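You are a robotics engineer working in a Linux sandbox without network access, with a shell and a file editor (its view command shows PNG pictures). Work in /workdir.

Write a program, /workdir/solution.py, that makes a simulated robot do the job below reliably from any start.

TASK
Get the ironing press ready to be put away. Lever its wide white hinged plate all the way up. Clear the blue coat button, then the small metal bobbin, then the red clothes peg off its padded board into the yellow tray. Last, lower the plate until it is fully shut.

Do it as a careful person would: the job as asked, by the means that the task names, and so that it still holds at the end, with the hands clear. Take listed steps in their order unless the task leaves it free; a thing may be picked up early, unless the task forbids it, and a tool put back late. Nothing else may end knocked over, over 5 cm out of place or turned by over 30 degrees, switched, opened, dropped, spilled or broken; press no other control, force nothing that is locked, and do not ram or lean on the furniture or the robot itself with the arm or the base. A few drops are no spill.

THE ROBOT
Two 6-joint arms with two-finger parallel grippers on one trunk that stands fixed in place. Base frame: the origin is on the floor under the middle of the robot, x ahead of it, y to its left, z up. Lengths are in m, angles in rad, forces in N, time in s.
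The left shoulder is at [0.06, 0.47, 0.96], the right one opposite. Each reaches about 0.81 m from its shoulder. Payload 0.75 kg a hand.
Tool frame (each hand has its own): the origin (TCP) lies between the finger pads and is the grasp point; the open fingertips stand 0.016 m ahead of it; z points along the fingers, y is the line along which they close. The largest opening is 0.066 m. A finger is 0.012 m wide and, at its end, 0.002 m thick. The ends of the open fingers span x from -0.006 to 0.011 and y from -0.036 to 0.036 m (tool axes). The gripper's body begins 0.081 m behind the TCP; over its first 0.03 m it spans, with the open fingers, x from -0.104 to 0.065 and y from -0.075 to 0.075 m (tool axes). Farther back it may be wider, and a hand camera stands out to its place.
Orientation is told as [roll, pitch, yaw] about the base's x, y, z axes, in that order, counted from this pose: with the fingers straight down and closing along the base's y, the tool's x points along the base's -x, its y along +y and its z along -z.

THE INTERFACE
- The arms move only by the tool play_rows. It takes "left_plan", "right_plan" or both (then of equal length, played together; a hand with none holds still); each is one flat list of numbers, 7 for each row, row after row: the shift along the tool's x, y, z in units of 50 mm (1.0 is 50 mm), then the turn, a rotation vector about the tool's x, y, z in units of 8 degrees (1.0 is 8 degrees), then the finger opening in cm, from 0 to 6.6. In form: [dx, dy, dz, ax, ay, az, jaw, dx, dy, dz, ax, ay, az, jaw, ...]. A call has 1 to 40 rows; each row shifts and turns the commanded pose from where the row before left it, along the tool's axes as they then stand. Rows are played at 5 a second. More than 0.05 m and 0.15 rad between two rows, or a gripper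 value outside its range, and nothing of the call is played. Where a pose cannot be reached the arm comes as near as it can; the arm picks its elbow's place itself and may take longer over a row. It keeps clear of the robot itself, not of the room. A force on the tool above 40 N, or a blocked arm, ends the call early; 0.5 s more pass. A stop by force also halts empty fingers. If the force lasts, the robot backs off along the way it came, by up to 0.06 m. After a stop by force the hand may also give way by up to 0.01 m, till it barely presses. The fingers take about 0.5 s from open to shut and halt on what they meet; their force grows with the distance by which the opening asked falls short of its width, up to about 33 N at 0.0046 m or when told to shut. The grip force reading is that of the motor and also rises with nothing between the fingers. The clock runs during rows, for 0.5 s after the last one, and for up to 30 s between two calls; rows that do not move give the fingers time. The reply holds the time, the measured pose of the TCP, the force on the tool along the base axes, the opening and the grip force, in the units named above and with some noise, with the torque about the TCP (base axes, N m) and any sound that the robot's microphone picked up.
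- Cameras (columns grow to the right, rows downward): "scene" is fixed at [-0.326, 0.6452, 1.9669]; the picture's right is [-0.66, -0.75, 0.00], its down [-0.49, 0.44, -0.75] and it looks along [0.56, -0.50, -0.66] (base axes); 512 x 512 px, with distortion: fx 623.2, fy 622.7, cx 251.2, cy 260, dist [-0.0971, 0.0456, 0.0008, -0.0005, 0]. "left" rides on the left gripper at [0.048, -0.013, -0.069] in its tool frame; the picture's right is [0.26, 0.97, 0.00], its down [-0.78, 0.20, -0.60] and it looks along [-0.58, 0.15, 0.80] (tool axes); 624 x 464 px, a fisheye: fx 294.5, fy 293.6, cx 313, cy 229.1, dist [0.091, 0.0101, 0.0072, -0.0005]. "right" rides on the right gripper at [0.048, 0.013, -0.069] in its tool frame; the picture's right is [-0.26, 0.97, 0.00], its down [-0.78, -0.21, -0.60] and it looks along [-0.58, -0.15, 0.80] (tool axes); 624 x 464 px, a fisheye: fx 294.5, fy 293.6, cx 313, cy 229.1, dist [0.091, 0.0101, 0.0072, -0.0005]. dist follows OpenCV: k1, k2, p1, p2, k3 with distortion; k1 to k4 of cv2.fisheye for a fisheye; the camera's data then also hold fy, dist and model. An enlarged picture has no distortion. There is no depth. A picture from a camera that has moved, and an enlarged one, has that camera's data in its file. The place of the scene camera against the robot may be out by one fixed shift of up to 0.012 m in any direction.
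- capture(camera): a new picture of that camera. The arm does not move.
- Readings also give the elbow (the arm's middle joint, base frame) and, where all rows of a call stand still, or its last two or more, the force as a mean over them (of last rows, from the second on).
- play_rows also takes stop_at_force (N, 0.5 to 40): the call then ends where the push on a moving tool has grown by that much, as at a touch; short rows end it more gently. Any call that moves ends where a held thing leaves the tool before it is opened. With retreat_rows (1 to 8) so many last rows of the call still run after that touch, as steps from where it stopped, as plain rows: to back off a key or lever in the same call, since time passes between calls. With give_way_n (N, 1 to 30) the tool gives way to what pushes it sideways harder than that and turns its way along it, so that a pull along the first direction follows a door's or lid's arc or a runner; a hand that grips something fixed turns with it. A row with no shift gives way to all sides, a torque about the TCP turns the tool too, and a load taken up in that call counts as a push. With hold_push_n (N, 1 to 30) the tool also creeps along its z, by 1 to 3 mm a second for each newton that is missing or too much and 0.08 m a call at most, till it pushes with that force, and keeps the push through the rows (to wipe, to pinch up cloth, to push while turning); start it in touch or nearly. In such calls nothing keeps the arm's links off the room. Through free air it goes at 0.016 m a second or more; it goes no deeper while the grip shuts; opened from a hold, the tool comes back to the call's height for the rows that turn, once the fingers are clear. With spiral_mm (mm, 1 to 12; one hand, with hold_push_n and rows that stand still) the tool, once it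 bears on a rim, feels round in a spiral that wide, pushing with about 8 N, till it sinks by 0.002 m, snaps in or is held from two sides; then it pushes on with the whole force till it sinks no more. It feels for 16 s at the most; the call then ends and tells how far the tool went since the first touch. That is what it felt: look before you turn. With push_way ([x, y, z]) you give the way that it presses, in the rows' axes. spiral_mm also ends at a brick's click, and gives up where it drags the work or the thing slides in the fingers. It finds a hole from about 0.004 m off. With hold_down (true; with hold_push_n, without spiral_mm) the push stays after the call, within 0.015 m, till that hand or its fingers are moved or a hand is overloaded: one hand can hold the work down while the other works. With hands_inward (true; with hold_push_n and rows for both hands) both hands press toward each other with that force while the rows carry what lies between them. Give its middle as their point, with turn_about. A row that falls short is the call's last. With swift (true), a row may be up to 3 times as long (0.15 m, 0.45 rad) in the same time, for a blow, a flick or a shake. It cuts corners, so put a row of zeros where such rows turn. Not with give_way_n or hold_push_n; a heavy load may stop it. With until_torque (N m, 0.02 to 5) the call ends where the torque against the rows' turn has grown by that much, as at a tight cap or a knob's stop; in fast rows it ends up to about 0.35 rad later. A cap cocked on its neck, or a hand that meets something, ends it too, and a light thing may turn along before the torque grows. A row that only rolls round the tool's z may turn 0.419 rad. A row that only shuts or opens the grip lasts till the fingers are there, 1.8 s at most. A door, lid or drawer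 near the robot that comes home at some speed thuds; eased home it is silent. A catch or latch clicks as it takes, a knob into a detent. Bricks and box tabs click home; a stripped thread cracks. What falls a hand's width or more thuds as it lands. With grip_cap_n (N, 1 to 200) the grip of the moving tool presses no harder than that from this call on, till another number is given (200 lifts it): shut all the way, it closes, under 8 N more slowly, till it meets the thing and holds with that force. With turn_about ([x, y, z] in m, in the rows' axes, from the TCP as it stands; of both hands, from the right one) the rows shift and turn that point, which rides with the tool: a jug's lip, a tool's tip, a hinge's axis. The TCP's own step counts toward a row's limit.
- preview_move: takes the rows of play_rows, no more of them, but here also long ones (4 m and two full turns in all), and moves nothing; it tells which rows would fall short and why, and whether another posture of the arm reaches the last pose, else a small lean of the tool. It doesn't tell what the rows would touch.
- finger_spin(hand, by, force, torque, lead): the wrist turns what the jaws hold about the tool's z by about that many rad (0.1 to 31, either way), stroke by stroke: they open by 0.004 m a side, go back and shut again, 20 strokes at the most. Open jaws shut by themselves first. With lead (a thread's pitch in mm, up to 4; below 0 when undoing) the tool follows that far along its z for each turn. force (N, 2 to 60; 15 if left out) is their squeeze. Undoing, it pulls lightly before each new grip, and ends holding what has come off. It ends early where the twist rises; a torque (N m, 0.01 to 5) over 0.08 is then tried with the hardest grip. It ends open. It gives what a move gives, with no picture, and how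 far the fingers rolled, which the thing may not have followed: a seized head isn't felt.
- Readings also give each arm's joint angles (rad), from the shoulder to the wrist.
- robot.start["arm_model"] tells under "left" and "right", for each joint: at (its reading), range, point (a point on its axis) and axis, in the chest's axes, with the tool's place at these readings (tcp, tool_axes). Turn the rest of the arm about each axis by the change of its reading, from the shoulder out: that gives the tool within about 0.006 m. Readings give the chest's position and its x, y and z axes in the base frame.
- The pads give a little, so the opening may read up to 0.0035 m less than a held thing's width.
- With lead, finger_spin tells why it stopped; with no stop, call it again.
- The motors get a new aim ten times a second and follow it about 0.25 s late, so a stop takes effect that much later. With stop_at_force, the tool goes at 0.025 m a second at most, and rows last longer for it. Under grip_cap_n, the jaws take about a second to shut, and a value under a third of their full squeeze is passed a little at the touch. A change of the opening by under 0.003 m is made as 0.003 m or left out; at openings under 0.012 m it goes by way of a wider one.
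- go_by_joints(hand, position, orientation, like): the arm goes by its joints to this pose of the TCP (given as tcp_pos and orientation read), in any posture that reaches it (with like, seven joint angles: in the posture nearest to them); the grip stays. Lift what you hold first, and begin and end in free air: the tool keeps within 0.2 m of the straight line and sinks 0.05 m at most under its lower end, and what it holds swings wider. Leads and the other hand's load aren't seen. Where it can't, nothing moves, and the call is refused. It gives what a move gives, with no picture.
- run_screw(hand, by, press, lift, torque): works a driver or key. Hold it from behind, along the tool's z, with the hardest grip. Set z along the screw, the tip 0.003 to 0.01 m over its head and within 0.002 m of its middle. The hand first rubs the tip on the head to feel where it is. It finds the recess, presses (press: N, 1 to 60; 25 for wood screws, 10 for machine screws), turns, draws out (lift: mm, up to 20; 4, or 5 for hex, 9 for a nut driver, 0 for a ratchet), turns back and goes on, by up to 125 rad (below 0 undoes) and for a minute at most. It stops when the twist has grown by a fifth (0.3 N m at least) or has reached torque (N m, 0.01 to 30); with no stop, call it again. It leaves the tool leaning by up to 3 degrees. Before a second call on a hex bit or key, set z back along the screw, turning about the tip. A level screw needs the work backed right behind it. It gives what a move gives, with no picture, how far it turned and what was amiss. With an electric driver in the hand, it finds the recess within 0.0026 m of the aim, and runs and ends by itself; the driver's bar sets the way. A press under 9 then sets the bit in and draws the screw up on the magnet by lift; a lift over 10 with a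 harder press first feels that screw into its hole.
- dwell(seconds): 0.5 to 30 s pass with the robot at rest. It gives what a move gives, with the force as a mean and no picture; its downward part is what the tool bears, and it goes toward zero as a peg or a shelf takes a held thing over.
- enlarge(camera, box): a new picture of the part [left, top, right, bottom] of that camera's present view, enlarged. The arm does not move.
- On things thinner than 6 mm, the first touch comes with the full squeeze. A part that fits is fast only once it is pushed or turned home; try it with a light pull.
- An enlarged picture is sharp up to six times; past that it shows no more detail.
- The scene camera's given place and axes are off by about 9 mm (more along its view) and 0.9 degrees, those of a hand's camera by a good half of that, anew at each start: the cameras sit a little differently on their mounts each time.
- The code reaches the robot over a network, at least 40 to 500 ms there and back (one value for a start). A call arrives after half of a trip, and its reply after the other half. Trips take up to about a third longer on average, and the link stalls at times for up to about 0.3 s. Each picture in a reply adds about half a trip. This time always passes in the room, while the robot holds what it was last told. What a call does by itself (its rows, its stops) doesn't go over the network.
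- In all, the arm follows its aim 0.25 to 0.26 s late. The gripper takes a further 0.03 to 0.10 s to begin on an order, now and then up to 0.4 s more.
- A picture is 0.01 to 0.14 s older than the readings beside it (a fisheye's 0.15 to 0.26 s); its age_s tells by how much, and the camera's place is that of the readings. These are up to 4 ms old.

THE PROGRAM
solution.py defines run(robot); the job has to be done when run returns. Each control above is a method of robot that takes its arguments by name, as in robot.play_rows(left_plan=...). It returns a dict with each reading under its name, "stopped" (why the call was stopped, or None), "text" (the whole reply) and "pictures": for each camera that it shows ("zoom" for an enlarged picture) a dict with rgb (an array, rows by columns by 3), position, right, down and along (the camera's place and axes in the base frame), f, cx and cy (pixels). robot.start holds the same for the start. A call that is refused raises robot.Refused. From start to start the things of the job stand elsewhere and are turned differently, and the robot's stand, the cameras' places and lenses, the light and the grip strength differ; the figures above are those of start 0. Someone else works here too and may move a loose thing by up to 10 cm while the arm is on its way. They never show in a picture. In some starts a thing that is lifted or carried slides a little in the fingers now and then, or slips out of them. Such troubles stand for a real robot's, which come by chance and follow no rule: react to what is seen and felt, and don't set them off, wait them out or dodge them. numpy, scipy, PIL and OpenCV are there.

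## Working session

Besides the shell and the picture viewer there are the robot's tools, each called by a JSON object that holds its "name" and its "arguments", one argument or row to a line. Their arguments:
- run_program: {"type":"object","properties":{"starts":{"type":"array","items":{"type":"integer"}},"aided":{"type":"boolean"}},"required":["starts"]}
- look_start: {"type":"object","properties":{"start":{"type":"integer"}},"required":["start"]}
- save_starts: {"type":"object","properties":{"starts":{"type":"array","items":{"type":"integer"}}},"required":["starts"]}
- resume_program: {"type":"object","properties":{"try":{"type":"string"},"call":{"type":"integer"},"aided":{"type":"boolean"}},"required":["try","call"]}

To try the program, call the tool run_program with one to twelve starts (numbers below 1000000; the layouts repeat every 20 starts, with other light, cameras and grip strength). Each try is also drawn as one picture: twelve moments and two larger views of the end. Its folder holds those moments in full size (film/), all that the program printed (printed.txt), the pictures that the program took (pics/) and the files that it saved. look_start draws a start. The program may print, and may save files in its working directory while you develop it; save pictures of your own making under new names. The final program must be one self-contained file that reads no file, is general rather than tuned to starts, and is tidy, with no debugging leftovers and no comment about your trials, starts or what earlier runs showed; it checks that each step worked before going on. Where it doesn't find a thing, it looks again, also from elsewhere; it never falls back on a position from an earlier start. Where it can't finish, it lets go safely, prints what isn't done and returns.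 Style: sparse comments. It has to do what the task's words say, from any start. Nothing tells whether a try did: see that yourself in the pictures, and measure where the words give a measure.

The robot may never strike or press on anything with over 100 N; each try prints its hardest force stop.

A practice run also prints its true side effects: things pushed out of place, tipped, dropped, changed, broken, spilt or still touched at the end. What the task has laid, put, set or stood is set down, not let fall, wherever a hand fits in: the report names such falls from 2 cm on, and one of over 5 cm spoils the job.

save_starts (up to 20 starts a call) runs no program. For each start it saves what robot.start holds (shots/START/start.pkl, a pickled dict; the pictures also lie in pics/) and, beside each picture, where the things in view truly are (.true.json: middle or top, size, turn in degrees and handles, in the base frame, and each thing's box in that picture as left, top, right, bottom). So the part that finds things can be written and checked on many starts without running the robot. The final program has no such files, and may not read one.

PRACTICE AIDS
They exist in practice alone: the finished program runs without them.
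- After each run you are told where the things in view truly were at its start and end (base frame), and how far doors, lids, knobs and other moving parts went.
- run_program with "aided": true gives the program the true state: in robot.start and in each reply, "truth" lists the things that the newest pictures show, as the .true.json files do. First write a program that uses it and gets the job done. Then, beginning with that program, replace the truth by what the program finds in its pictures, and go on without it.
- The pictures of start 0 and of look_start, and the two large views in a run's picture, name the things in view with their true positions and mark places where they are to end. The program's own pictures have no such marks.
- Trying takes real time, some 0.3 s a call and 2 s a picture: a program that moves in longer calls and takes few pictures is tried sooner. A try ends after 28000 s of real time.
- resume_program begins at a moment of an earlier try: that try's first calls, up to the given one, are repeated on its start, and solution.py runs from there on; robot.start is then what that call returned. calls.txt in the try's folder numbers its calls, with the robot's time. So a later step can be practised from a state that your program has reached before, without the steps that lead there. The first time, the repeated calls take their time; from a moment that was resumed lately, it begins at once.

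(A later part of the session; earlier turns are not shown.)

View /workdir/pics/m0.png

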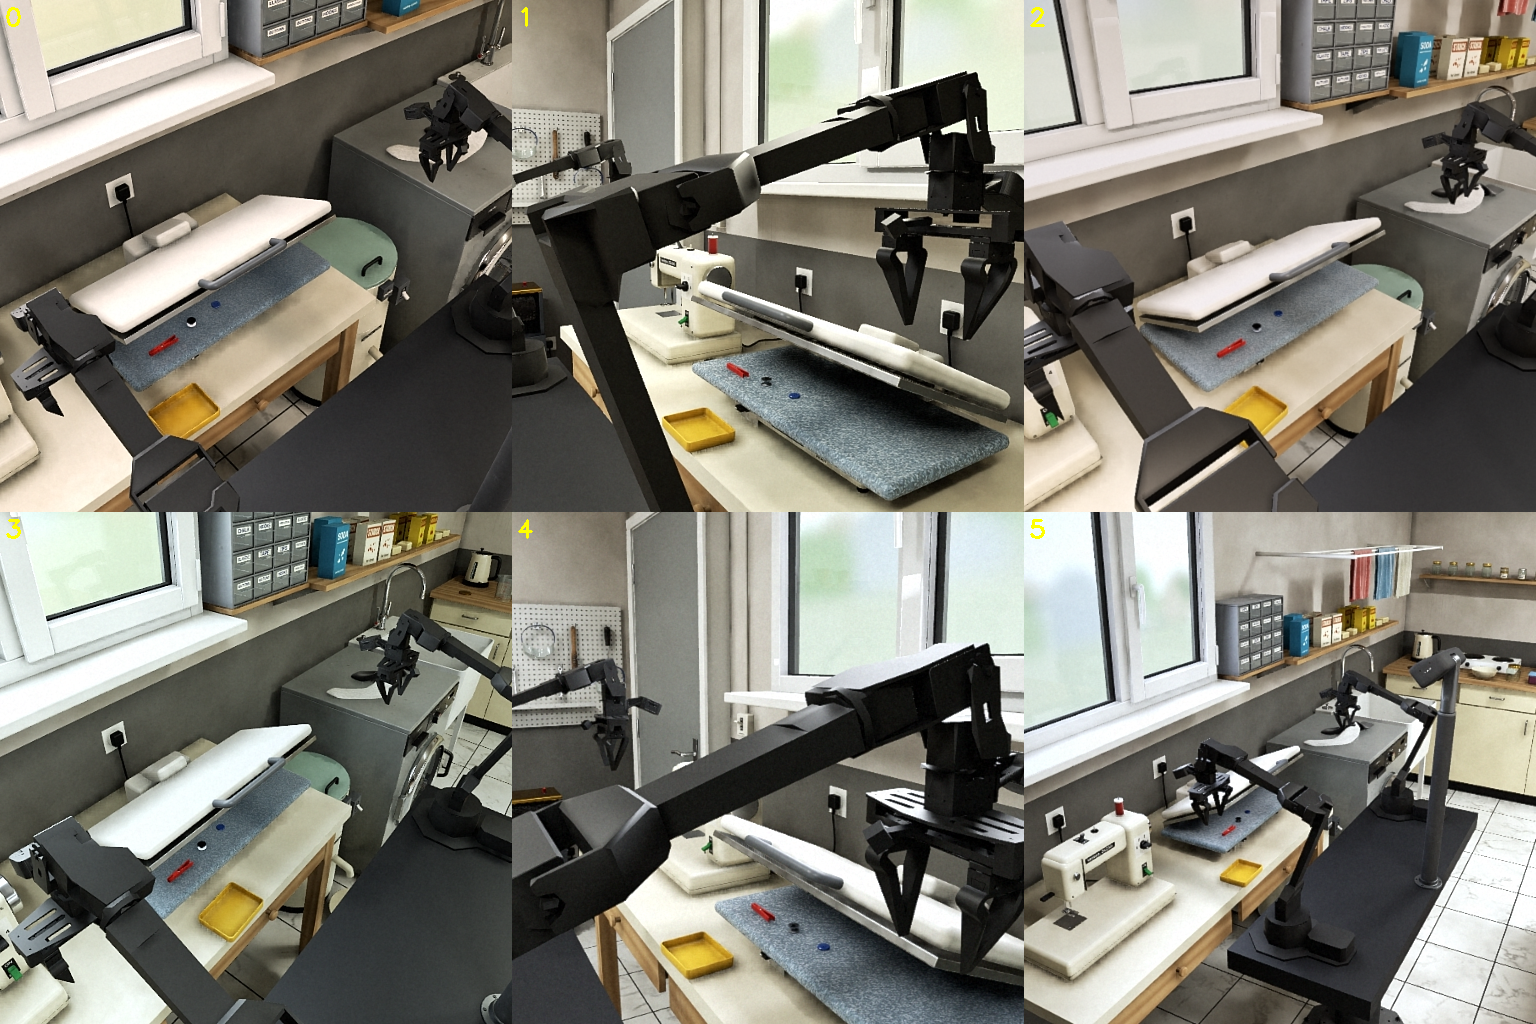

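```bash
cd /workdir; python3 -c "
import json,pickle
for i in range(20):
    t=json.load(open(f'shots/{i}/pics/000_scene.true.json'))['things']
    s=pickle.load(open(f'shots/{i}/start.pkl','rb'))
    print('---',i, s['pictures']['scene']['position'], s['pictures']['scene']['along'], s['left_tcp_pos'], s['right_tcp_pos'], s['chest position'])
    for x in t:
        if x['name'].startswith('sewing') or 'spindle' in x['name']: 
            if 'handwheel' in x['name']: print('   ',x['name'],x['centre'])
            continue
        print('   ',{k:v for k,v in x.items() if k not in ('moves','tilt','shut_open')})
"
```

```text
--- 0 [-0.326   0.6452  1.9669] [ 0.5634 -0.4999 -0.6578] [0.3007, 0.4706, 1.1575] [0.3006, -0.47, 1.1584] [0.0002, -0.0001, 0.9602]
    {'name': 'ironing press plate', 'centre': [0.59, 0.01, 0.998], 'handles': [[0.416, 0.01, 1.075]], 'axis': [0.0, 1.0, 0.0], 'pivot': [0.76, 0.01, 0.95], 'now': 25.0, 'box': [69, 195, 331, 333]}
    {'name': 'coat button', 'centre': [0.52, 0.03, 0.887], 'size': [0.022, 0.022, 0.004], 'yaw': 90.0, 'foot_top_z': [0.885, 0.889], 'box': [211, 301, 221, 308]}
    {'name': 'battery tray', 'centre': [0.368, 0.245, 0.811], 'size': [0.13, 0.1, 0.022], 'yaw': 89.0, 'foot_top_z': [0.8, 0.822], 'box': [147, 383, 220, 439]}
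    {'name': 'empty bobbin', 'centre': [0.51, 0.11, 0.891], 'size': [0.021, 0.021, 0.012], 'yaw': 90.0, 'foot_top_z': [0.885, 0.897], 'box': [187, 317, 196, 327]}
    {'name': 'clothes peg', 'centre': [0.495, 0.2, 0.89], 'size': [0.074, 0.014, 0.011], 'yaw': 90.0, 'foot_top_z': [0.885, 0.896], 'box': [149, 335, 178, 357]}
    sewing machine handwheel [0.62, 0.518, 1.02]
    {'name': 'red thread spool', 'centre': [0.64, 0.58, 1.106], 'size': [0.028, 0.028, 0.052], 'yaw': 90.0, 'foot_top_z': [1.08, 1.132]}
--- 1 [-0.0925 -0.7899  1.2848] [ 0.539   0.8327 -0.1271] [0.3003, 0.4696, 1.1581] [0.3008, -0.4696, 1.1582] [0.0002, 0.0003, 0.9599]
    {'name': 'ironing press plate', 'centre': [0.54, -0.04, 0.998], 'handles': [[0.366, -0.04, 1.075]], 'axis': [0.0, 1.0, 0.0], 'pivot': [0.71, -0.04, 0.95], 'now': 25.0, 'box': [186, 281, 499, 412]}
    {'name': 'coat button', 'centre': [0.47, -0.02, 0.887], 'size': [0.022, 0.022, 0.004], 'yaw': 90.0, 'foot_top_z': [0.885, 0.889], 'box': [277, 393, 288, 399]}
    {'name': 'battery tray', 'centre': [0.326, 0.094, 0.811], 'size': [0.13, 0.1, 0.022], 'yaw': -91.0, 'foot_top_z': [0.8, 0.822], 'box': [150, 407, 223, 452]}
    {'name': 'empty bobbin', 'centre': [0.46, 0.06, 0.891], 'size': [0.021, 0.021, 0.012], 'yaw': 90.0, 'foot_top_z': [0.885, 0.897], 'box': [249, 377, 260, 387]}
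    {'name': 'clothes peg', 'centre': [0.445, 0.15, 0.89], 'size': [0.074, 0.014, 0.011], 'yaw': 90.0, 'foot_top_z': [0.885, 0.896], 'box': [215, 362, 237, 378]}
    {'name': 'red thread spool', 'centre': [0.59, 0.53, 1.106], 'size': [0.028, 0.028, 0.052], 'yaw': 90.0, 'foot_top_z': [1.08, 1.132], 'box': [196, 235, 206, 256]}
    sewing machine handwheel [0.57, 0.468, 1.02]
--- 2 [-0.155   0.5841  1.5996] [ 0.6325 -0.6005 -0.4892] [0.3005, 0.4702, 1.1584] [0.3006, -0.4696, 1.1585] [-0.0, -0.0001, 0.96]
    {'name': 'ironing press plate', 'centre': [0.59, -0.09, 0.998], 'handles': [[0.416, -0.09, 1.075]], 'axis': [0.0, 1.0, 0.0], 'pivot': [0.76, -0.09, 0.95], 'now': 25.0, 'box': [112, 217, 357, 321]}
    {'name': 'coat button', 'centre': [0.52, -0.07, 0.887], 'size': [0.022, 0.022, 0.004], 'yaw': 90.0, 'foot_top_z': [0.885, 0.889], 'box': [249, 311, 259, 317]}
    {'name': 'battery tray', 'centre': [0.371, 0.149, 0.811], 'size': [0.13, 0.1, 0.022], 'yaw': -84.0, 'foot_top_z': [0.8, 0.822], 'box': [198, 385, 264, 449]}
    {'name': 'empty bobbin', 'centre': [0.51, 0.01, 0.891], 'size': [0.021, 0.021, 0.012], 'yaw': 90.0, 'foot_top_z': [0.885, 0.897], 'box': [228, 323, 237, 333]}
    {'name': 'clothes peg', 'centre': [0.495, 0.1, 0.89], 'size': [0.074, 0.014, 0.011], 'yaw': 90.0, 'foot_top_z': [0.885, 0.896], 'box': [193, 338, 222, 358]}
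    {'name': 'red thread spool', 'centre': [0.64, 0.48, 1.106], 'size': [0.028, 0.028, 0.052], 'yaw': 90.0, 'foot_top_z': [1.08, 1.132], 'box': [-16, 295, -7, 327]}
    sewing machine handwheel [0.62, 0.418, 1.02]
--- 3 [-0.0474  0.5916  1.6914] [ 0.5003 -0.624  -0.6003] [0.3005, 0.4698, 1.1577] [0.3002, -0.4698, 1.1585] [-0.0001, -0.0001, 0.9598]
    {'name': 'ironing press plate', 'centre': [0.59, -0.04, 0.998], 'handles': [[0.416, -0.04, 1.075]], 'axis': [0.0, 1.0, 0.0], 'pivot': [0.76, -0.04, 0.95], 'now': 25.0, 'box': [88, 212, 312, 348]}
    {'name': 'coat button', 'centre': [0.52, -0.02, 0.887], 'size': [0.022, 0.022, 0.004], 'yaw': 90.0, 'foot_top_z': [0.885, 0.889], 'box': [216, 312, 225, 318]}
    {'name': 'battery tray', 'centre': [0.369, 0.118, 0.811], 'size': [0.13, 0.1, 0.022], 'yaw': -87.0, 'foot_top_z': [0.8, 0.822], 'box': [198, 370, 263, 430]}
    {'name': 'empty bobbin', 'centre': [0.51, 0.06, 0.891], 'size': [0.021, 0.021, 0.012], 'yaw': 90.0, 'foot_top_z': [0.885, 0.897], 'box': [197, 328, 207, 339]}
    {'name': 'clothes peg', 'centre': [0.495, 0.15, 0.89], 'size': [0.074, 0.014, 0.011], 'yaw': 90.0, 'foot_top_z': [0.885, 0.896], 'box': [167, 347, 193, 371]}
    {'name': 'red thread spool', 'centre': [0.64, 0.53, 1.106], 'size': [0.028, 0.028, 0.052], 'yaw': 90.0, 'foot_top_z': [1.08, 1.132]}
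    sewing machine handwheel [0.62, 0.468, 1.02]
--- 4 [-0.0309 -0.7791  1.3669] [ 0.4969  0.8463 -0.1919] [0.3004, 0.4702, 1.1578] [0.3007, -0.4702, 1.1584] [-0.0001, -0.0, 0.9598]
    {'name': 'ironing press plate', 'centre': [0.59, -0.04, 0.998], 'handles': [[0.416, -0.04, 1.075]], 'axis': [0.0, 1.0, 0.0], 'pivot': [0.76, -0.04, 0.95], 'now': 25.0, 'box': [209, 302, 518, 463]}
    {'name': 'coat button', 'centre': [0.52, -0.02, 0.887], 'size': [0.022, 0.022, 0.004], 'yaw': 90.0, 'foot_top_z': [0.885, 0.889], 'box': [305, 431, 318, 439]}
    {'name': 'battery tray', 'centre': [0.374, 0.195, 0.811], 'size': [0.13, 0.1, 0.022], 'yaw': -87.0, 'foot_top_z': [0.8, 0.822], 'box': [148, 419, 222, 468]}
    {'name': 'empty bobbin', 'centre': [0.51, 0.06, 0.891], 'size': [0.021, 0.021, 0.012], 'yaw': 90.0, 'foot_top_z': [0.885, 0.897], 'box': [276, 410, 288, 422]}
    {'name': 'clothes peg', 'centre': [0.495, 0.15, 0.89], 'size': [0.074, 0.014, 0.011], 'yaw': 90.0, 'foot_top_z': [0.885, 0.896], 'box': [239, 391, 263, 410]}
    sewing machine handwheel [0.62, 0.468, 1.02]
    {'name': 'red thread spool', 'centre': [0.64, 0.53, 1.106], 'size': [0.028, 0.028, 0.052], 'yaw': 90.0, 'foot_top_z': [1.08, 1.132]}
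--- 5 [-0.609   1.7505  1.9325] [ 0.4452 -0.8115 -0.3786] [0.3005, 0.47, 1.1583] [0.3002, -0.4698, 1.1584] [-0.0001, 0.0, 0.9599]
    {'name': 'ironing press plate', 'centre': [0.59, -0.09, 0.998], 'handles': [[0.416, -0.09, 1.075]], 'axis': [0.0, 1.0, 0.0], 'pivot': [0.76, -0.09, 0.95], 'now': 25.0, 'box': [138, 234, 276, 308]}
    {'name': 'coat button', 'centre': [0.52, -0.07, 0.887], 'size': [0.022, 0.022, 0.004], 'yaw': 90.0, 'foot_top_z': [0.885, 0.889]}
    {'name': 'battery tray', 'centre': [0.374, 0.211, 0.811], 'size': [0.13, 0.1, 0.022], 'yaw': -88.0, 'foot_top_z': [0.8, 0.822], 'box': [196, 347, 238, 375]}
    {'name': 'empty bobbin', 'centre': [0.51, 0.01, 0.891], 'size': [0.021, 0.021, 0.012], 'yaw': 90.0, 'foot_top_z': [0.885, 0.897], 'box': [211, 305, 217, 310]}
    {'name': 'clothes peg', 'centre': [0.495, 0.1, 0.89], 'size': [0.074, 0.014, 0.011], 'yaw': 90.0, 'foot_top_z': [0.885, 0.896], 'box': [198, 313, 211, 325]}
    {'name': 'red thread spool', 'centre': [0.64, 0.48, 1.106], 'size': [0.028, 0.028, 0.052], 'yaw': 90.0, 'foot_top_z': [1.08, 1.132], 'box': [90, 286, 101, 305]}
    sewing machine handwheel [0.62, 0.418, 1.02]
--- 6 [-0.084   0.5239  1.7262] [ 0.4793 -0.623  -0.6181] [0.3003, 0.4705, 1.1582] [0.3008, -0.4705, 1.1578] [-0.0, -0.0001, 0.9601]
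    {'name': 'ironing press plate', 'centre': [0.59, -0.09, 0.998], 'handles': [[0.416, -0.09, 1.075]], 'axis': [0.0, 1.0, 0.0], 'pivot': [0.76, -0.09, 0.95], 'now': 25.0, 'box': [55, 210, 297, 355]}
    {'name': 'coat button', 'centre': [0.52, -0.07, 0.887], 'size': [0.022, 0.022, 0.004], 'yaw': 90.0, 'foot_top_z': [0.885, 0.889], 'box': [196, 315, 206, 322]}
    {'name': 'battery tray', 'centre': [0.369, 0.109, 0.811], 'size': [0.13, 0.1, 0.022], 'yaw': -91.0, 'foot_top_z': [0.8, 0.822], 'box': [162, 386, 233, 451]}
    {'name': 'empty bobbin', 'centre': [0.51, 0.01, 0.891], 'size': [0.021, 0.021, 0.012], 'yaw': 90.0, 'foot_top_z': [0.885, 0.897], 'box': [176, 333, 185, 342]}
    {'name': 'clothes peg', 'centre': [0.495, 0.1, 0.89], 'size': [0.074, 0.014, 0.011], 'yaw': 90.0, 'foot_top_z': [0.885, 0.896], 'box': [143, 351, 172, 376]}
    {'name': 'red thread spool', 'centre': [0.64, 0.48, 1.106], 'size': [0.028, 0.028, 0.052], 'yaw': 90.0, 'foot_top_z': [1.08, 1.132]}
    sewing machine handwheel [0.62, 0.418, 1.02]
--- 7 [-0.2434  0.4642  1.6715] [ 0.6099 -0.5367 -0.5831] [0.3004, 0.4704, 1.1577] [0.3004, -0.4702, 1.158] [-0.0001, -0.0001, 0.9601]
    {'name': 'ironing press plate', 'centre': [0.54, 0.01, 0.998], 'handles': [[0.366, 0.01, 1.075]], 'axis': [0.0, 1.0, 0.0], 'pivot': [0.71, 0.01, 0.95], 'now': 25.0, 'box': [57, 222, 309, 344]}
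    {'name': 'coat button', 'centre': [0.47, 0.03, 0.887], 'size': [0.022, 0.022, 0.004], 'yaw': 90.0, 'foot_top_z': [0.885, 0.889], 'box': [196, 318, 204, 324]}
    {'name': 'battery tray', 'centre': [0.318, 0.179, 0.811], 'size': [0.13, 0.1, 0.022], 'yaw': 91.0, 'foot_top_z': [0.8, 0.822], 'box': [153, 381, 224, 445]}
    {'name': 'empty bobbin', 'centre': [0.46, 0.11, 0.891], 'size': [0.021, 0.021, 0.012], 'yaw': 90.0, 'foot_top_z': [0.885, 0.897], 'box': [170, 333, 179, 343]}
    {'name': 'clothes peg', 'centre': [0.445, 0.2, 0.89], 'size': [0.074, 0.014, 0.011], 'yaw': 90.0, 'foot_top_z': [0.885, 0.896], 'box': [130, 349, 161, 371]}
    sewing machine handwheel [0.57, 0.518, 1.02]
    {'name': 'red thread spool', 'centre': [0.59, 0.58, 1.106], 'size': [0.028, 0.028, 0.052], 'yaw': 90.0, 'foot_top_z': [1.08, 1.132]}
--- 8 [-0.8041  1.7087  1.7373] [ 0.5408 -0.796  -0.272 ] [0.3001, 0.4699, 1.158] [0.3003, -0.4697, 1.158] [0.0001, 0.0001, 0.9599]
    {'name': 'ironing press plate', 'centre': [0.59, -0.04, 0.998], 'handles': [[0.416, -0.04, 1.075]], 'axis': [0.0, 1.0, 0.0], 'pivot': [0.76, -0.04, 0.95], 'now': 25.0, 'box': [118, 277, 268, 339]}
    {'name': 'coat button', 'centre': [0.52, -0.02, 0.887], 'size': [0.022, 0.022, 0.004], 'yaw': 90.0, 'foot_top_z': [0.885, 0.889]}
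    {'name': 'battery tray', 'centre': [0.376, 0.127, 0.811], 'size': [0.13, 0.1, 0.022], 'yaw': 91.0, 'foot_top_z': [0.8, 0.822], 'box': [194, 368, 236, 393]}
    {'name': 'empty bobbin', 'centre': [0.51, 0.06, 0.891], 'size': [0.021, 0.021, 0.012], 'yaw': 90.0, 'foot_top_z': [0.885, 0.897], 'box': [194, 342, 200, 347]}
    {'name': 'clothes peg', 'centre': [0.495, 0.15, 0.89], 'size': [0.074, 0.014, 0.011], 'yaw': 90.0, 'foot_top_z': [0.885, 0.896], 'box': [177, 349, 193, 358]}
    sewing machine handwheel [0.62, 0.468, 1.02]
    {'name': 'red thread spool', 'centre': [0.64, 0.53, 1.106], 'size': [0.028, 0.028, 0.052], 'yaw': 90.0, 'foot_top_z': [1.08, 1.132], 'box': [62, 306, 72, 325]}
--- 9 [-0.3329 -1.0235  1.3296] [ 0.5682  0.8128 -0.1286] [0.3003, 0.4697, 1.1584] [0.3005, -0.4703, 1.1583] [-0.0001, -0.0, 0.9598]
    {'name': 'ironing press plate', 'centre': [0.59, -0.04, 0.998], 'handles': [[0.416, -0.04, 1.075]], 'axis': [0.0, 1.0, 0.0], 'pivot': [0.76, -0.04, 0.95], 'now': 25.0, 'box': [218, 286, 483, 382]}
    {'name': 'coat button', 'centre': [0.52, -0.02, 0.887], 'size': [0.022, 0.022, 0.004], 'yaw': 90.0, 'foot_top_z': [0.885, 0.889], 'box': [303, 378, 312, 383]}
    {'name': 'battery tray', 'centre': [0.371, 0.161, 0.811], 'size': [0.13, 0.1, 0.022], 'yaw': -88.0, 'foot_top_z': [0.8, 0.822], 'box': [178, 389, 214, 420]}
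    {'name': 'empty bobbin', 'centre': [0.51, 0.06, 0.891], 'size': [0.021, 0.021, 0.012], 'yaw': 90.0, 'foot_top_z': [0.885, 0.897], 'box': [277, 367, 287, 374]}
    {'name': 'clothes peg', 'centre': [0.495, 0.15, 0.89], 'size': [0.074, 0.014, 0.011], 'yaw': 90.0, 'foot_top_z': [0.885, 0.896], 'box': [244, 358, 266, 369]}
    sewing machine handwheel [0.62, 0.468, 1.02]
    {'name': 'red thread spool', 'centre': [0.64, 0.53, 1.106], 'size': [0.028, 0.028, 0.052], 'yaw': 90.0, 'foot_top_z': [1.08, 1.132]}
--- 10 [-0.1057  0.5095  1.7184] [ 0.5061 -0.5788 -0.6394] [0.3006, 0.4699, 1.1584] [0.3008, -0.4697, 1.158] [0.0001, -0.0001, 0.9599]
    {'name': 'ironing press plate', 'centre': [0.59, 0.01, 0.998], 'handles': [[0.416, 0.01, 1.075]], 'axis': [0.0, 1.0, 0.0], 'pivot': [0.76, 0.01, 0.95], 'now': 25.0, 'box': [39, 208, 289, 353]}
    {'name': 'coat button', 'centre': [0.52, 0.03, 0.887], 'size': [0.022, 0.022, 0.004], 'yaw': 90.0, 'foot_top_z': [0.885, 0.889], 'box': [183, 310, 191, 317]}
    {'name': 'battery tray', 'centre': [0.39, 0.21, 0.811], 'size': [0.13, 0.1, 0.022], 'yaw': 90.0, 'foot_top_z': [0.8, 0.822], 'box': [133, 378, 205, 444]}
    {'name': 'empty bobbin', 'centre': [0.51, 0.11, 0.891], 'size': [0.021, 0.021, 0.012], 'yaw': 90.0, 'foot_top_z': [0.885, 0.897], 'box': [160, 328, 169, 339]}
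    {'name': 'clothes peg', 'centre': [0.495, 0.2, 0.89], 'size': [0.074, 0.014, 0.011], 'yaw': 90.0, 'foot_top_z': [0.885, 0.896], 'box': [123, 347, 153, 372]}
    sewing machine handwheel [0.62, 0.518, 1.02]
    {'name': 'red thread spool', 'centre': [0.64, 0.58, 1.106], 'size': [0.028, 0.028, 0.052], 'yaw': 90.0, 'foot_top_z': [1.08, 1.132]}
--- 11 [-0.2388 -0.4908  1.6467] [ 0.6235  0.6084 -0.491 ] [0.3008, 0.4703, 1.1584] [0.3004, -0.4707, 1.1583] [-0.0001, -0.0, 0.96]
    {'name': 'ironing press plate', 'centre': [0.54, -0.09, 0.998], 'handles': [[0.366, -0.09, 1.075]], 'axis': [0.0, 1.0, 0.0], 'pivot': [0.71, -0.09, 0.95], 'now': 25.0, 'box': [217, 283, 518, 462]}
    {'name': 'coat button', 'centre': [0.47, -0.07, 0.887], 'size': [0.022, 0.022, 0.004], 'yaw': 90.0, 'foot_top_z': [0.885, 0.889], 'box': [345, 411, 357, 420]}
    {'name': 'battery tray', 'centre': [0.34, 0.11, 0.811], 'size': [0.13, 0.1, 0.022], 'yaw': 90.0, 'foot_top_z': [0.8, 0.822], 'box': [186, 401, 270, 469]}
    {'name': 'empty bobbin', 'centre': [0.46, 0.01, 0.891], 'size': [0.021, 0.021, 0.012], 'yaw': 90.0, 'foot_top_z': [0.885, 0.897], 'box': [307, 389, 319, 402]}
    {'name': 'clothes peg', 'centre': [0.445, 0.1, 0.89], 'size': [0.074, 0.014, 0.011], 'yaw': 90.0, 'foot_top_z': [0.885, 0.896], 'box': [255, 366, 288, 390]}
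    {'name': 'red thread spool', 'centre': [0.59, 0.48, 1.106], 'size': [0.028, 0.028, 0.052], 'yaw': 90.0, 'foot_top_z': [1.08, 1.132], 'box': [185, 183, 198, 209]}
    sewing machine handwheel [0.57, 0.418, 1.02]
--- 12 [0.0575 0.8408 1.3044] [ 0.293  -0.9257 -0.239 ] [0.3005, 0.4702, 1.1584] [0.3008, -0.4697, 1.1585] [-0.0001, -0.0, 0.9601]
    {'name': 'ironing press plate', 'centre': [0.54, 0.01, 0.998], 'handles': [[0.366, 0.01, 1.075]], 'axis': [0.0, 1.0, 0.0], 'pivot': [0.71, 0.01, 0.95], 'now': 25.0, 'box': [29, 243, 256, 369]}
    {'name': 'coat button', 'centre': [0.47, 0.03, 0.887], 'size': [0.022, 0.022, 0.004], 'yaw': 90.0, 'foot_top_z': [0.885, 0.889], 'box': [185, 340, 194, 345]}
    {'name': 'battery tray', 'centre': [0.34, 0.21, 0.811], 'size': [0.13, 0.1, 0.022], 'yaw': 90.0, 'foot_top_z': [0.8, 0.822], 'box': [172, 400, 246, 457]}
    {'name': 'empty bobbin', 'centre': [0.46, 0.11, 0.891], 'size': [0.021, 0.021, 0.012], 'yaw': 90.0, 'foot_top_z': [0.885, 0.897], 'box': [172, 351, 182, 362]}
    {'name': 'clothes peg', 'centre': [0.445, 0.2, 0.89], 'size': [0.074, 0.014, 0.011], 'yaw': 90.0, 'foot_top_z': [0.885, 0.896], 'box': [150, 366, 174, 390]}
    sewing machine handwheel [0.57, 0.518, 1.02]
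    {'name': 'red thread spool', 'centre': [0.59, 0.58, 1.106], 'size': [0.028, 0.028, 0.052], 'yaw': 90.0, 'foot_top_z': [1.08, 1.132]}
--- 13 [0.0436 0.8225 1.3723] [ 0.3155 -0.9023 -0.2938] [0.3001, 0.47, 1.1581] [0.3006, -0.4703, 1.1581] [0.0001, -0.0001, 0.96]
    {'name': 'ironing press plate', 'centre': [0.54, -0.04, 0.998], 'handles': [[0.366, -0.04, 1.075]], 'axis': [0.0, 1.0, 0.0], 'pivot': [0.71, -0.04, 0.95], 'now': 25.0, 'box': [43, 237, 263, 364]}
    {'name': 'coat button', 'centre': [0.47, -0.02, 0.887], 'size': [0.022, 0.022, 0.004], 'yaw': 90.0, 'foot_top_z': [0.885, 0.889], 'box': [191, 335, 200, 340]}
    {'name': 'battery tray', 'centre': [0.34, 0.16, 0.811], 'size': [0.13, 0.1, 0.022], 'yaw': 90.0, 'foot_top_z': [0.8, 0.822], 'box': [179, 396, 250, 453]}
    {'name': 'empty bobbin', 'centre': [0.46, 0.06, 0.891], 'size': [0.021, 0.021, 0.012], 'yaw': 90.0, 'foot_top_z': [0.885, 0.897], 'box': [179, 348, 188, 357]}
    {'name': 'clothes peg', 'centre': [0.445, 0.15, 0.89], 'size': [0.074, 0.014, 0.011], 'yaw': 90.0, 'foot_top_z': [0.885, 0.896], 'box': [158, 363, 182, 387]}
    {'name': 'red thread spool', 'centre': [0.59, 0.53, 1.106], 'size': [0.028, 0.028, 0.052], 'yaw': 90.0, 'foot_top_z': [1.08, 1.132]}
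    sewing machine handwheel [0.57, 0.468, 1.02]
--- 14 [-1.1617 -2.2353  1.7465] [ 0.5437  0.812  -0.2122] [0.3007, 0.4701, 1.1583] [0.3005, -0.4699, 1.1587] [0.0002, 0.0001, 0.96]
    {'name': 'ironing press plate', 'centre': [0.54, -0.09, 0.998], 'handles': [[0.366, -0.09, 1.075]], 'axis': [0.0, 1.0, 0.0], 'pivot': [0.71, -0.09, 0.95], 'now': 25.0, 'box': [246, 261, 358, 307]}
    {'name': 'coat button', 'centre': [0.47, -0.07, 0.887], 'size': [0.022, 0.022, 0.004], 'yaw': 90.0, 'foot_top_z': [0.885, 0.889]}
    {'name': 'battery tray', 'centre': [0.34, 0.11, 0.811], 'size': [0.13, 0.1, 0.022], 'yaw': 90.0, 'foot_top_z': [0.8, 0.822], 'box': [218, 308, 245, 323]}
    {'name': 'empty bobbin', 'centre': [0.46, 0.01, 0.891], 'size': [0.021, 0.021, 0.012], 'yaw': 90.0, 'foot_top_z': [0.885, 0.897]}
    {'name': 'clothes peg', 'centre': [0.445, 0.1, 0.89], 'size': [0.074, 0.014, 0.011], 'yaw': 90.0, 'foot_top_z': [0.885, 0.896], 'box': [249, 293, 259, 299]}
    {'name': 'red thread spool', 'centre': [0.59, 0.48, 1.106], 'size': [0.028, 0.028, 0.052], 'yaw': 90.0, 'foot_top_z': [1.08, 1.132], 'box': [233, 230, 238, 240]}
    sewing machine handwheel [0.57, 0.418, 1.02]
--- 15 [-0.2436 -1.0961  1.3252] [ 0.4654  0.8775 -0.1159] [0.3001, 0.4698, 1.1583] [0.3006, -0.4704, 1.1583] [-0.0, -0.0, 0.9599]
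    {'name': 'ironing press plate', 'centre': [0.54, 0.01, 0.998], 'handles': [[0.366, 0.01, 1.075]], 'axis': [0.0, 1.0, 0.0], 'pivot': [0.71, 0.01, 0.95], 'now': 25.0, 'box': [212, 287, 464, 388]}
    {'name': 'coat button', 'centre': [0.47, 0.03, 0.887], 'size': [0.022, 0.022, 0.004], 'yaw': 90.0, 'foot_top_z': [0.885, 0.889], 'box': [288, 379, 297, 384]}
    {'name': 'battery tray', 'centre': [0.34, 0.21, 0.811], 'size': [0.13, 0.1, 0.022], 'yaw': 90.0, 'foot_top_z': [0.8, 0.822], 'box': [177, 386, 235, 414]}
    {'name': 'empty bobbin', 'centre': [0.46, 0.11, 0.891], 'size': [0.021, 0.021, 0.012], 'yaw': 90.0, 'foot_top_z': [0.885, 0.897], 'box': [266, 368, 274, 375]}
    {'name': 'clothes peg', 'centre': [0.445, 0.2, 0.89], 'size': [0.074, 0.014, 0.011], 'yaw': 90.0, 'foot_top_z': [0.885, 0.896], 'box': [237, 358, 255, 369]}
    sewing machine handwheel [0.57, 0.518, 1.02]
    {'name': 'red thread spool', 'centre': [0.59, 0.58, 1.106], 'size': [0.028, 0.028, 0.052], 'yaw': 90.0, 'foot_top_z': [1.08, 1.132], 'box': [222, 247, 232, 265]}
--- 16 [-0.1606  0.4773  1.7304] [ 0.5217 -0.5674 -0.637 ] [0.3006, 0.4701, 1.1584] [0.3003, -0.4702, 1.1578] [0.0002, -0.0001, 0.9599]
    {'name': 'ironing press plate', 'centre': [0.54, -0.04, 0.998], 'handles': [[0.366, -0.04, 1.075]], 'axis': [0.0, 1.0, 0.0], 'pivot': [0.71, -0.04, 0.95], 'now': 25.0, 'box': [49, 206, 298, 351]}
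    {'name': 'coat button', 'centre': [0.47, -0.02, 0.887], 'size': [0.022, 0.022, 0.004], 'yaw': 90.0, 'foot_top_z': [0.885, 0.889], 'box': [191, 310, 201, 317]}
    {'name': 'battery tray', 'centre': [0.34, 0.16, 0.811], 'size': [0.13, 0.1, 0.022], 'yaw': 90.0, 'foot_top_z': [0.8, 0.822], 'box': [142, 377, 214, 444]}
    {'name': 'empty bobbin', 'centre': [0.46, 0.06, 0.891], 'size': [0.021, 0.021, 0.012], 'yaw': 90.0, 'foot_top_z': [0.885, 0.897], 'box': [169, 328, 179, 338]}
    {'name': 'clothes peg', 'centre': [0.445, 0.15, 0.89], 'size': [0.074, 0.014, 0.011], 'yaw': 90.0, 'foot_top_z': [0.885, 0.896], 'box': [132, 346, 163, 371]}
    {'name': 'red thread spool', 'centre': [0.59, 0.53, 1.106], 'size': [0.028, 0.028, 0.052], 'yaw': 90.0, 'foot_top_z': [1.08, 1.132]}
    sewing machine handwheel [0.57, 0.468, 1.02]
--- 17 [-0.072  -0.7995  1.2733] [ 0.5129  0.8515 -0.1093] [0.3004, 0.4698, 1.1582] [0.3001, -0.4695, 1.1582] [-0.0001, -0.0002, 0.9599]
    {'name': 'ironing press plate', 'centre': [0.54, -0.04, 0.998], 'handles': [[0.366, -0.04, 1.075]], 'axis': [0.0, 1.0, 0.0], 'pivot': [0.71, -0.04, 0.95], 'now': 25.0, 'box': [187, 293, 505, 420]}
    {'name': 'coat button', 'centre': [0.47, -0.02, 0.887], 'size': [0.022, 0.022, 0.004], 'yaw': 90.0, 'foot_top_z': [0.885, 0.889], 'box': [279, 404, 291, 410]}
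    {'name': 'battery tray', 'centre': [0.34, 0.16, 0.811], 'size': [0.13, 0.1, 0.022], 'yaw': 90.0, 'foot_top_z': [0.8, 0.822], 'box': [147, 408, 217, 450]}
    {'name': 'empty bobbin', 'centre': [0.46, 0.06, 0.891], 'size': [0.021, 0.021, 0.012], 'yaw': 90.0, 'foot_top_z': [0.885, 0.897], 'box': [252, 389, 263, 399]}
    {'name': 'clothes peg', 'centre': [0.445, 0.15, 0.89], 'size': [0.074, 0.014, 0.011], 'yaw': 90.0, 'foot_top_z': [0.885, 0.896], 'box': [218, 375, 240, 390]}
    {'name': 'red thread spool', 'centre': [0.59, 0.53, 1.106], 'size': [0.028, 0.028, 0.052], 'yaw': 90.0, 'foot_top_z': [1.08, 1.132], 'box': [199, 247, 210, 267]}
    sewing machine handwheel [0.57, 0.468, 1.02]
--- 18 [ 0.0323 -0.8377  1.2847] [ 0.3299  0.9373 -0.1128] [0.3004, 0.4706, 1.158] [0.3007, -0.4698, 1.1585] [-0.0, 0.0001, 0.9599]
    {'name': 'ironing press plate', 'centre': [0.54, -0.04, 0.998], 'handles': [[0.366, -0.04, 1.075]], 'axis': [0.0, 1.0, 0.0], 'pivot': [0.71, -0.04, 0.95], 'now': 25.0, 'box': [246, 300, 517, 455]}
    {'name': 'coat button', 'centre': [0.47, -0.02, 0.887], 'size': [0.022, 0.022, 0.004], 'yaw': 90.0, 'foot_top_z': [0.885, 0.889], 'box': [326, 426, 339, 432]}
    {'name': 'battery tray', 'centre': [0.34, 0.16, 0.811], 'size': [0.13, 0.1, 0.022], 'yaw': 90.0, 'foot_top_z': [0.8, 0.822], 'box': [197, 419, 263, 462]}
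    {'name': 'empty bobbin', 'centre': [0.46, 0.06, 0.891], 'size': [0.021, 0.021, 0.012], 'yaw': 90.0, 'foot_top_z': [0.885, 0.897], 'box': [302, 406, 313, 416]}
    {'name': 'clothes peg', 'centre': [0.445, 0.15, 0.89], 'size': [0.074, 0.014, 0.011], 'yaw': 90.0, 'foot_top_z': [0.885, 0.896], 'box': [272, 388, 292, 405]}
    {'name': 'red thread spool', 'centre': [0.59, 0.53, 1.106], 'size': [0.028, 0.028, 0.052], 'yaw': 90.0, 'foot_top_z': [1.08, 1.132], 'box': [272, 253, 284, 274]}
    sewing machine handwheel [0.57, 0.468, 1.02]
--- 19 [-0.2585 -0.8203  1.8844] [ 0.4972  0.6478 -0.5772] [0.3006, 0.4702, 1.1579] [0.3006, -0.4703, 1.1586] [-0.0001, 0.0001, 0.9601]
    {'name': 'ironing press plate', 'centre': [0.54, -0.04, 0.998], 'handles': [[0.366, -0.04, 1.075]], 'axis': [0.0, 1.0, 0.0], 'pivot': [0.71, -0.04, 0.95], 'now': 25.0, 'box': [203, 245, 459, 397]}
    {'name': 'coat button', 'centre': [0.47, -0.02, 0.887], 'size': [0.022, 0.022, 0.004], 'yaw': 90.0, 'foot_top_z': [0.885, 0.889], 'box': [289, 349, 298, 357]}
    {'name': 'battery tray', 'centre': [0.34, 0.16, 0.811], 'size': [0.13, 0.1, 0.022], 'yaw': 90.0, 'foot_top_z': [0.8, 0.822], 'box': [176, 334, 235, 382]}
    {'name': 'empty bobbin', 'centre': [0.46, 0.06, 0.891], 'size': [0.021, 0.021, 0.012], 'yaw': 90.0, 'foot_top_z': [0.885, 0.897], 'box': [264, 330, 273, 340]}
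    {'name': 'clothes peg', 'centre': [0.445, 0.15, 0.89], 'size': [0.074, 0.014, 0.011], 'yaw': 90.0, 'foot_top_z': [0.885, 0.896], 'box': [232, 309, 252, 329]}
    {'name': 'red thread spool', 'centre': [0.59, 0.53, 1.106], 'size': [0.028, 0.028, 0.052], 'yaw': 90.0, 'foot_top_z': [1.08, 1.132], 'box': [196, 159, 207, 180]}
    sewing machine handwheel [0.57, 0.468, 1.02]
```

```bash
cd /workdir; python3 -c "
import pickle, numpy as np, cv2
ims=[]
for i in [8,9,11,12,14,15,18,19]:
    s=pickle.load(open(f'shots/{i}/start.pkl','rb'))
    im=cv2.resize(s['pictures']['scene']['rgb'],(384,384),interpolation=cv2.INTER_AREA)
    cv2.putText(im,str(i),(5,25),0,0.8,(255,255,0),2)
    ims.append(im)
m=np.vstack([np.hstack(ims[:4]),np.hstack(ims[4:])])
cv2.imwrite('pics/m1.png',m[:,:,::-1])
ims=[]
for i in [1,5,8,11,14,19]:
    s=pickle.load(open(f'shots/{i}/start.pkl','rb'))
    im=cv2.resize(s['pictures']['left']['rgb'],(468,348),interpolation=cv2.INTER_AREA)
    cv2.putText(im,str(i),(5,25),0,0.8,(255,255,0),2)
    ims.append(im)
m=np.vstack([np.hstack(ims[:3]),np.hstack(ims[3:])])
cv2.imwrite('pics/m2.png',m[:,:,::-1])
for i in range(20):
    s=pickle.load(open(f'shots/{i}/start.pkl','rb'))
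    p=s['pictures']['left']; q=s['pictures']['scene']
    print(i,p['f'],p['fy'],p['cx'],p['cy'],p['dist'],p['position'],p['along'],q['f'])
"
```

```text
0 294.5 293.6 313.0 229.1 [ 0.091   0.0101  0.0072 -0.0005] [0.2542 0.4582 1.2282] [ 0.5708  0.1513 -0.807 ] 623.2
1 294.5 293.6 313.0 229.1 [ 0.091   0.0101  0.0072 -0.0005] [0.2522 0.4572 1.2285] [ 0.5712  0.1537 -0.8063] 544.3
2 294.5 293.6 313.0 229.1 [ 0.091   0.0101  0.0072 -0.0005] [0.2527 0.4582 1.229 ] [ 0.5711  0.156  -0.8059] 467.6
3 294.5 293.6 313.0 229.1 [ 0.091   0.0101  0.0072 -0.0005] [0.2529 0.4565 1.2283] [ 0.5712  0.1557 -0.8059] 452.4
4 294.5 293.6 313.0 229.1 [ 0.091   0.0101  0.0072 -0.0005] [0.2538 0.4576 1.228 ] [ 0.5698  0.1536 -0.8073] 577.9
5 294.5 293.6 313.0 229.1 [ 0.091   0.0101  0.0072 -0.0005] [0.2529 0.4566 1.229 ] [ 0.5715  0.1509 -0.8066] 623.2
6 294.5 293.6 313.0 229.1 [ 0.091   0.0101  0.0072 -0.0005] [0.2539 0.4576 1.2286] [ 0.5713  0.1534 -0.8063] 468.9
7 294.5 293.6 313.0 229.1 [ 0.091   0.0101  0.0072 -0.0005] [0.2527 0.4585 1.2285] [ 0.5709  0.1531 -0.8067] 455.1
8 294.5 293.6 313.0 229.1 [ 0.091   0.0101  0.0072 -0.0005] [0.2518 0.4571 1.229 ] [ 0.5699  0.1549 -0.807 ] 623.2
9 294.5 293.6 313.0 229.1 [ 0.091   0.0101  0.0072 -0.0005] [0.254  0.457  1.2289] [ 0.5718  0.1536 -0.8059] 623.2
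10 294.5 293.6 313.0 229.1 [ 0.091   0.0101  0.0072 -0.0005] [0.2534 0.4562 1.2286] [ 0.5698  0.1525 -0.8076] 452.2
11 294.5 293.6 313.0 229.1 [ 0.091   0.0101  0.0072 -0.0005] [0.2531 0.4566 1.2293] [ 0.5736  0.1525 -0.8049] 604.8
12 294.5 293.6 313.0 229.1 [ 0.091   0.0101  0.0072 -0.0005] [0.252  0.4576 1.2291] [ 0.5723  0.1525 -0.8058] 418.8
13 294.5 293.6 313.0 229.1 [ 0.091   0.0101  0.0072 -0.0005] [0.252  0.4576 1.2286] [ 0.5713  0.1557 -0.8059] 441.5
14 294.5 293.6 313.0 229.1 [ 0.091   0.0101  0.0072 -0.0005] [0.2531 0.4587 1.2292] [ 0.5742  0.1512 -0.8046] 623.2
15 294.5 293.6 313.0 229.1 [ 0.091   0.0101  0.0072 -0.0005] [0.2522 0.456  1.2293] [ 0.5716  0.1551 -0.8057] 623.2
16 294.5 293.6 313.0 229.1 [ 0.091   0.0101  0.0072 -0.0005] [0.2531 0.4567 1.229 ] [ 0.5731  0.1505 -0.8056] 464.2
17 294.5 293.6 313.0 229.1 [ 0.091   0.0101  0.0072 -0.0005] [0.2531 0.4559 1.2287] [ 0.5707  0.1545 -0.8065] 553.7
18 294.5 293.6 313.0 229.1 [ 0.091   0.0101  0.0072 -0.0005] [0.2537 0.4583 1.2288] [ 0.5694  0.1554 -0.8071] 556.3
19 294.5 293.6 313.0 229.1 [ 0.091   0.0101  0.0072 -0.0005] [0.2527 0.4583 1.2286] [ 0.5715  0.1494 -0.8069] 623.2
```

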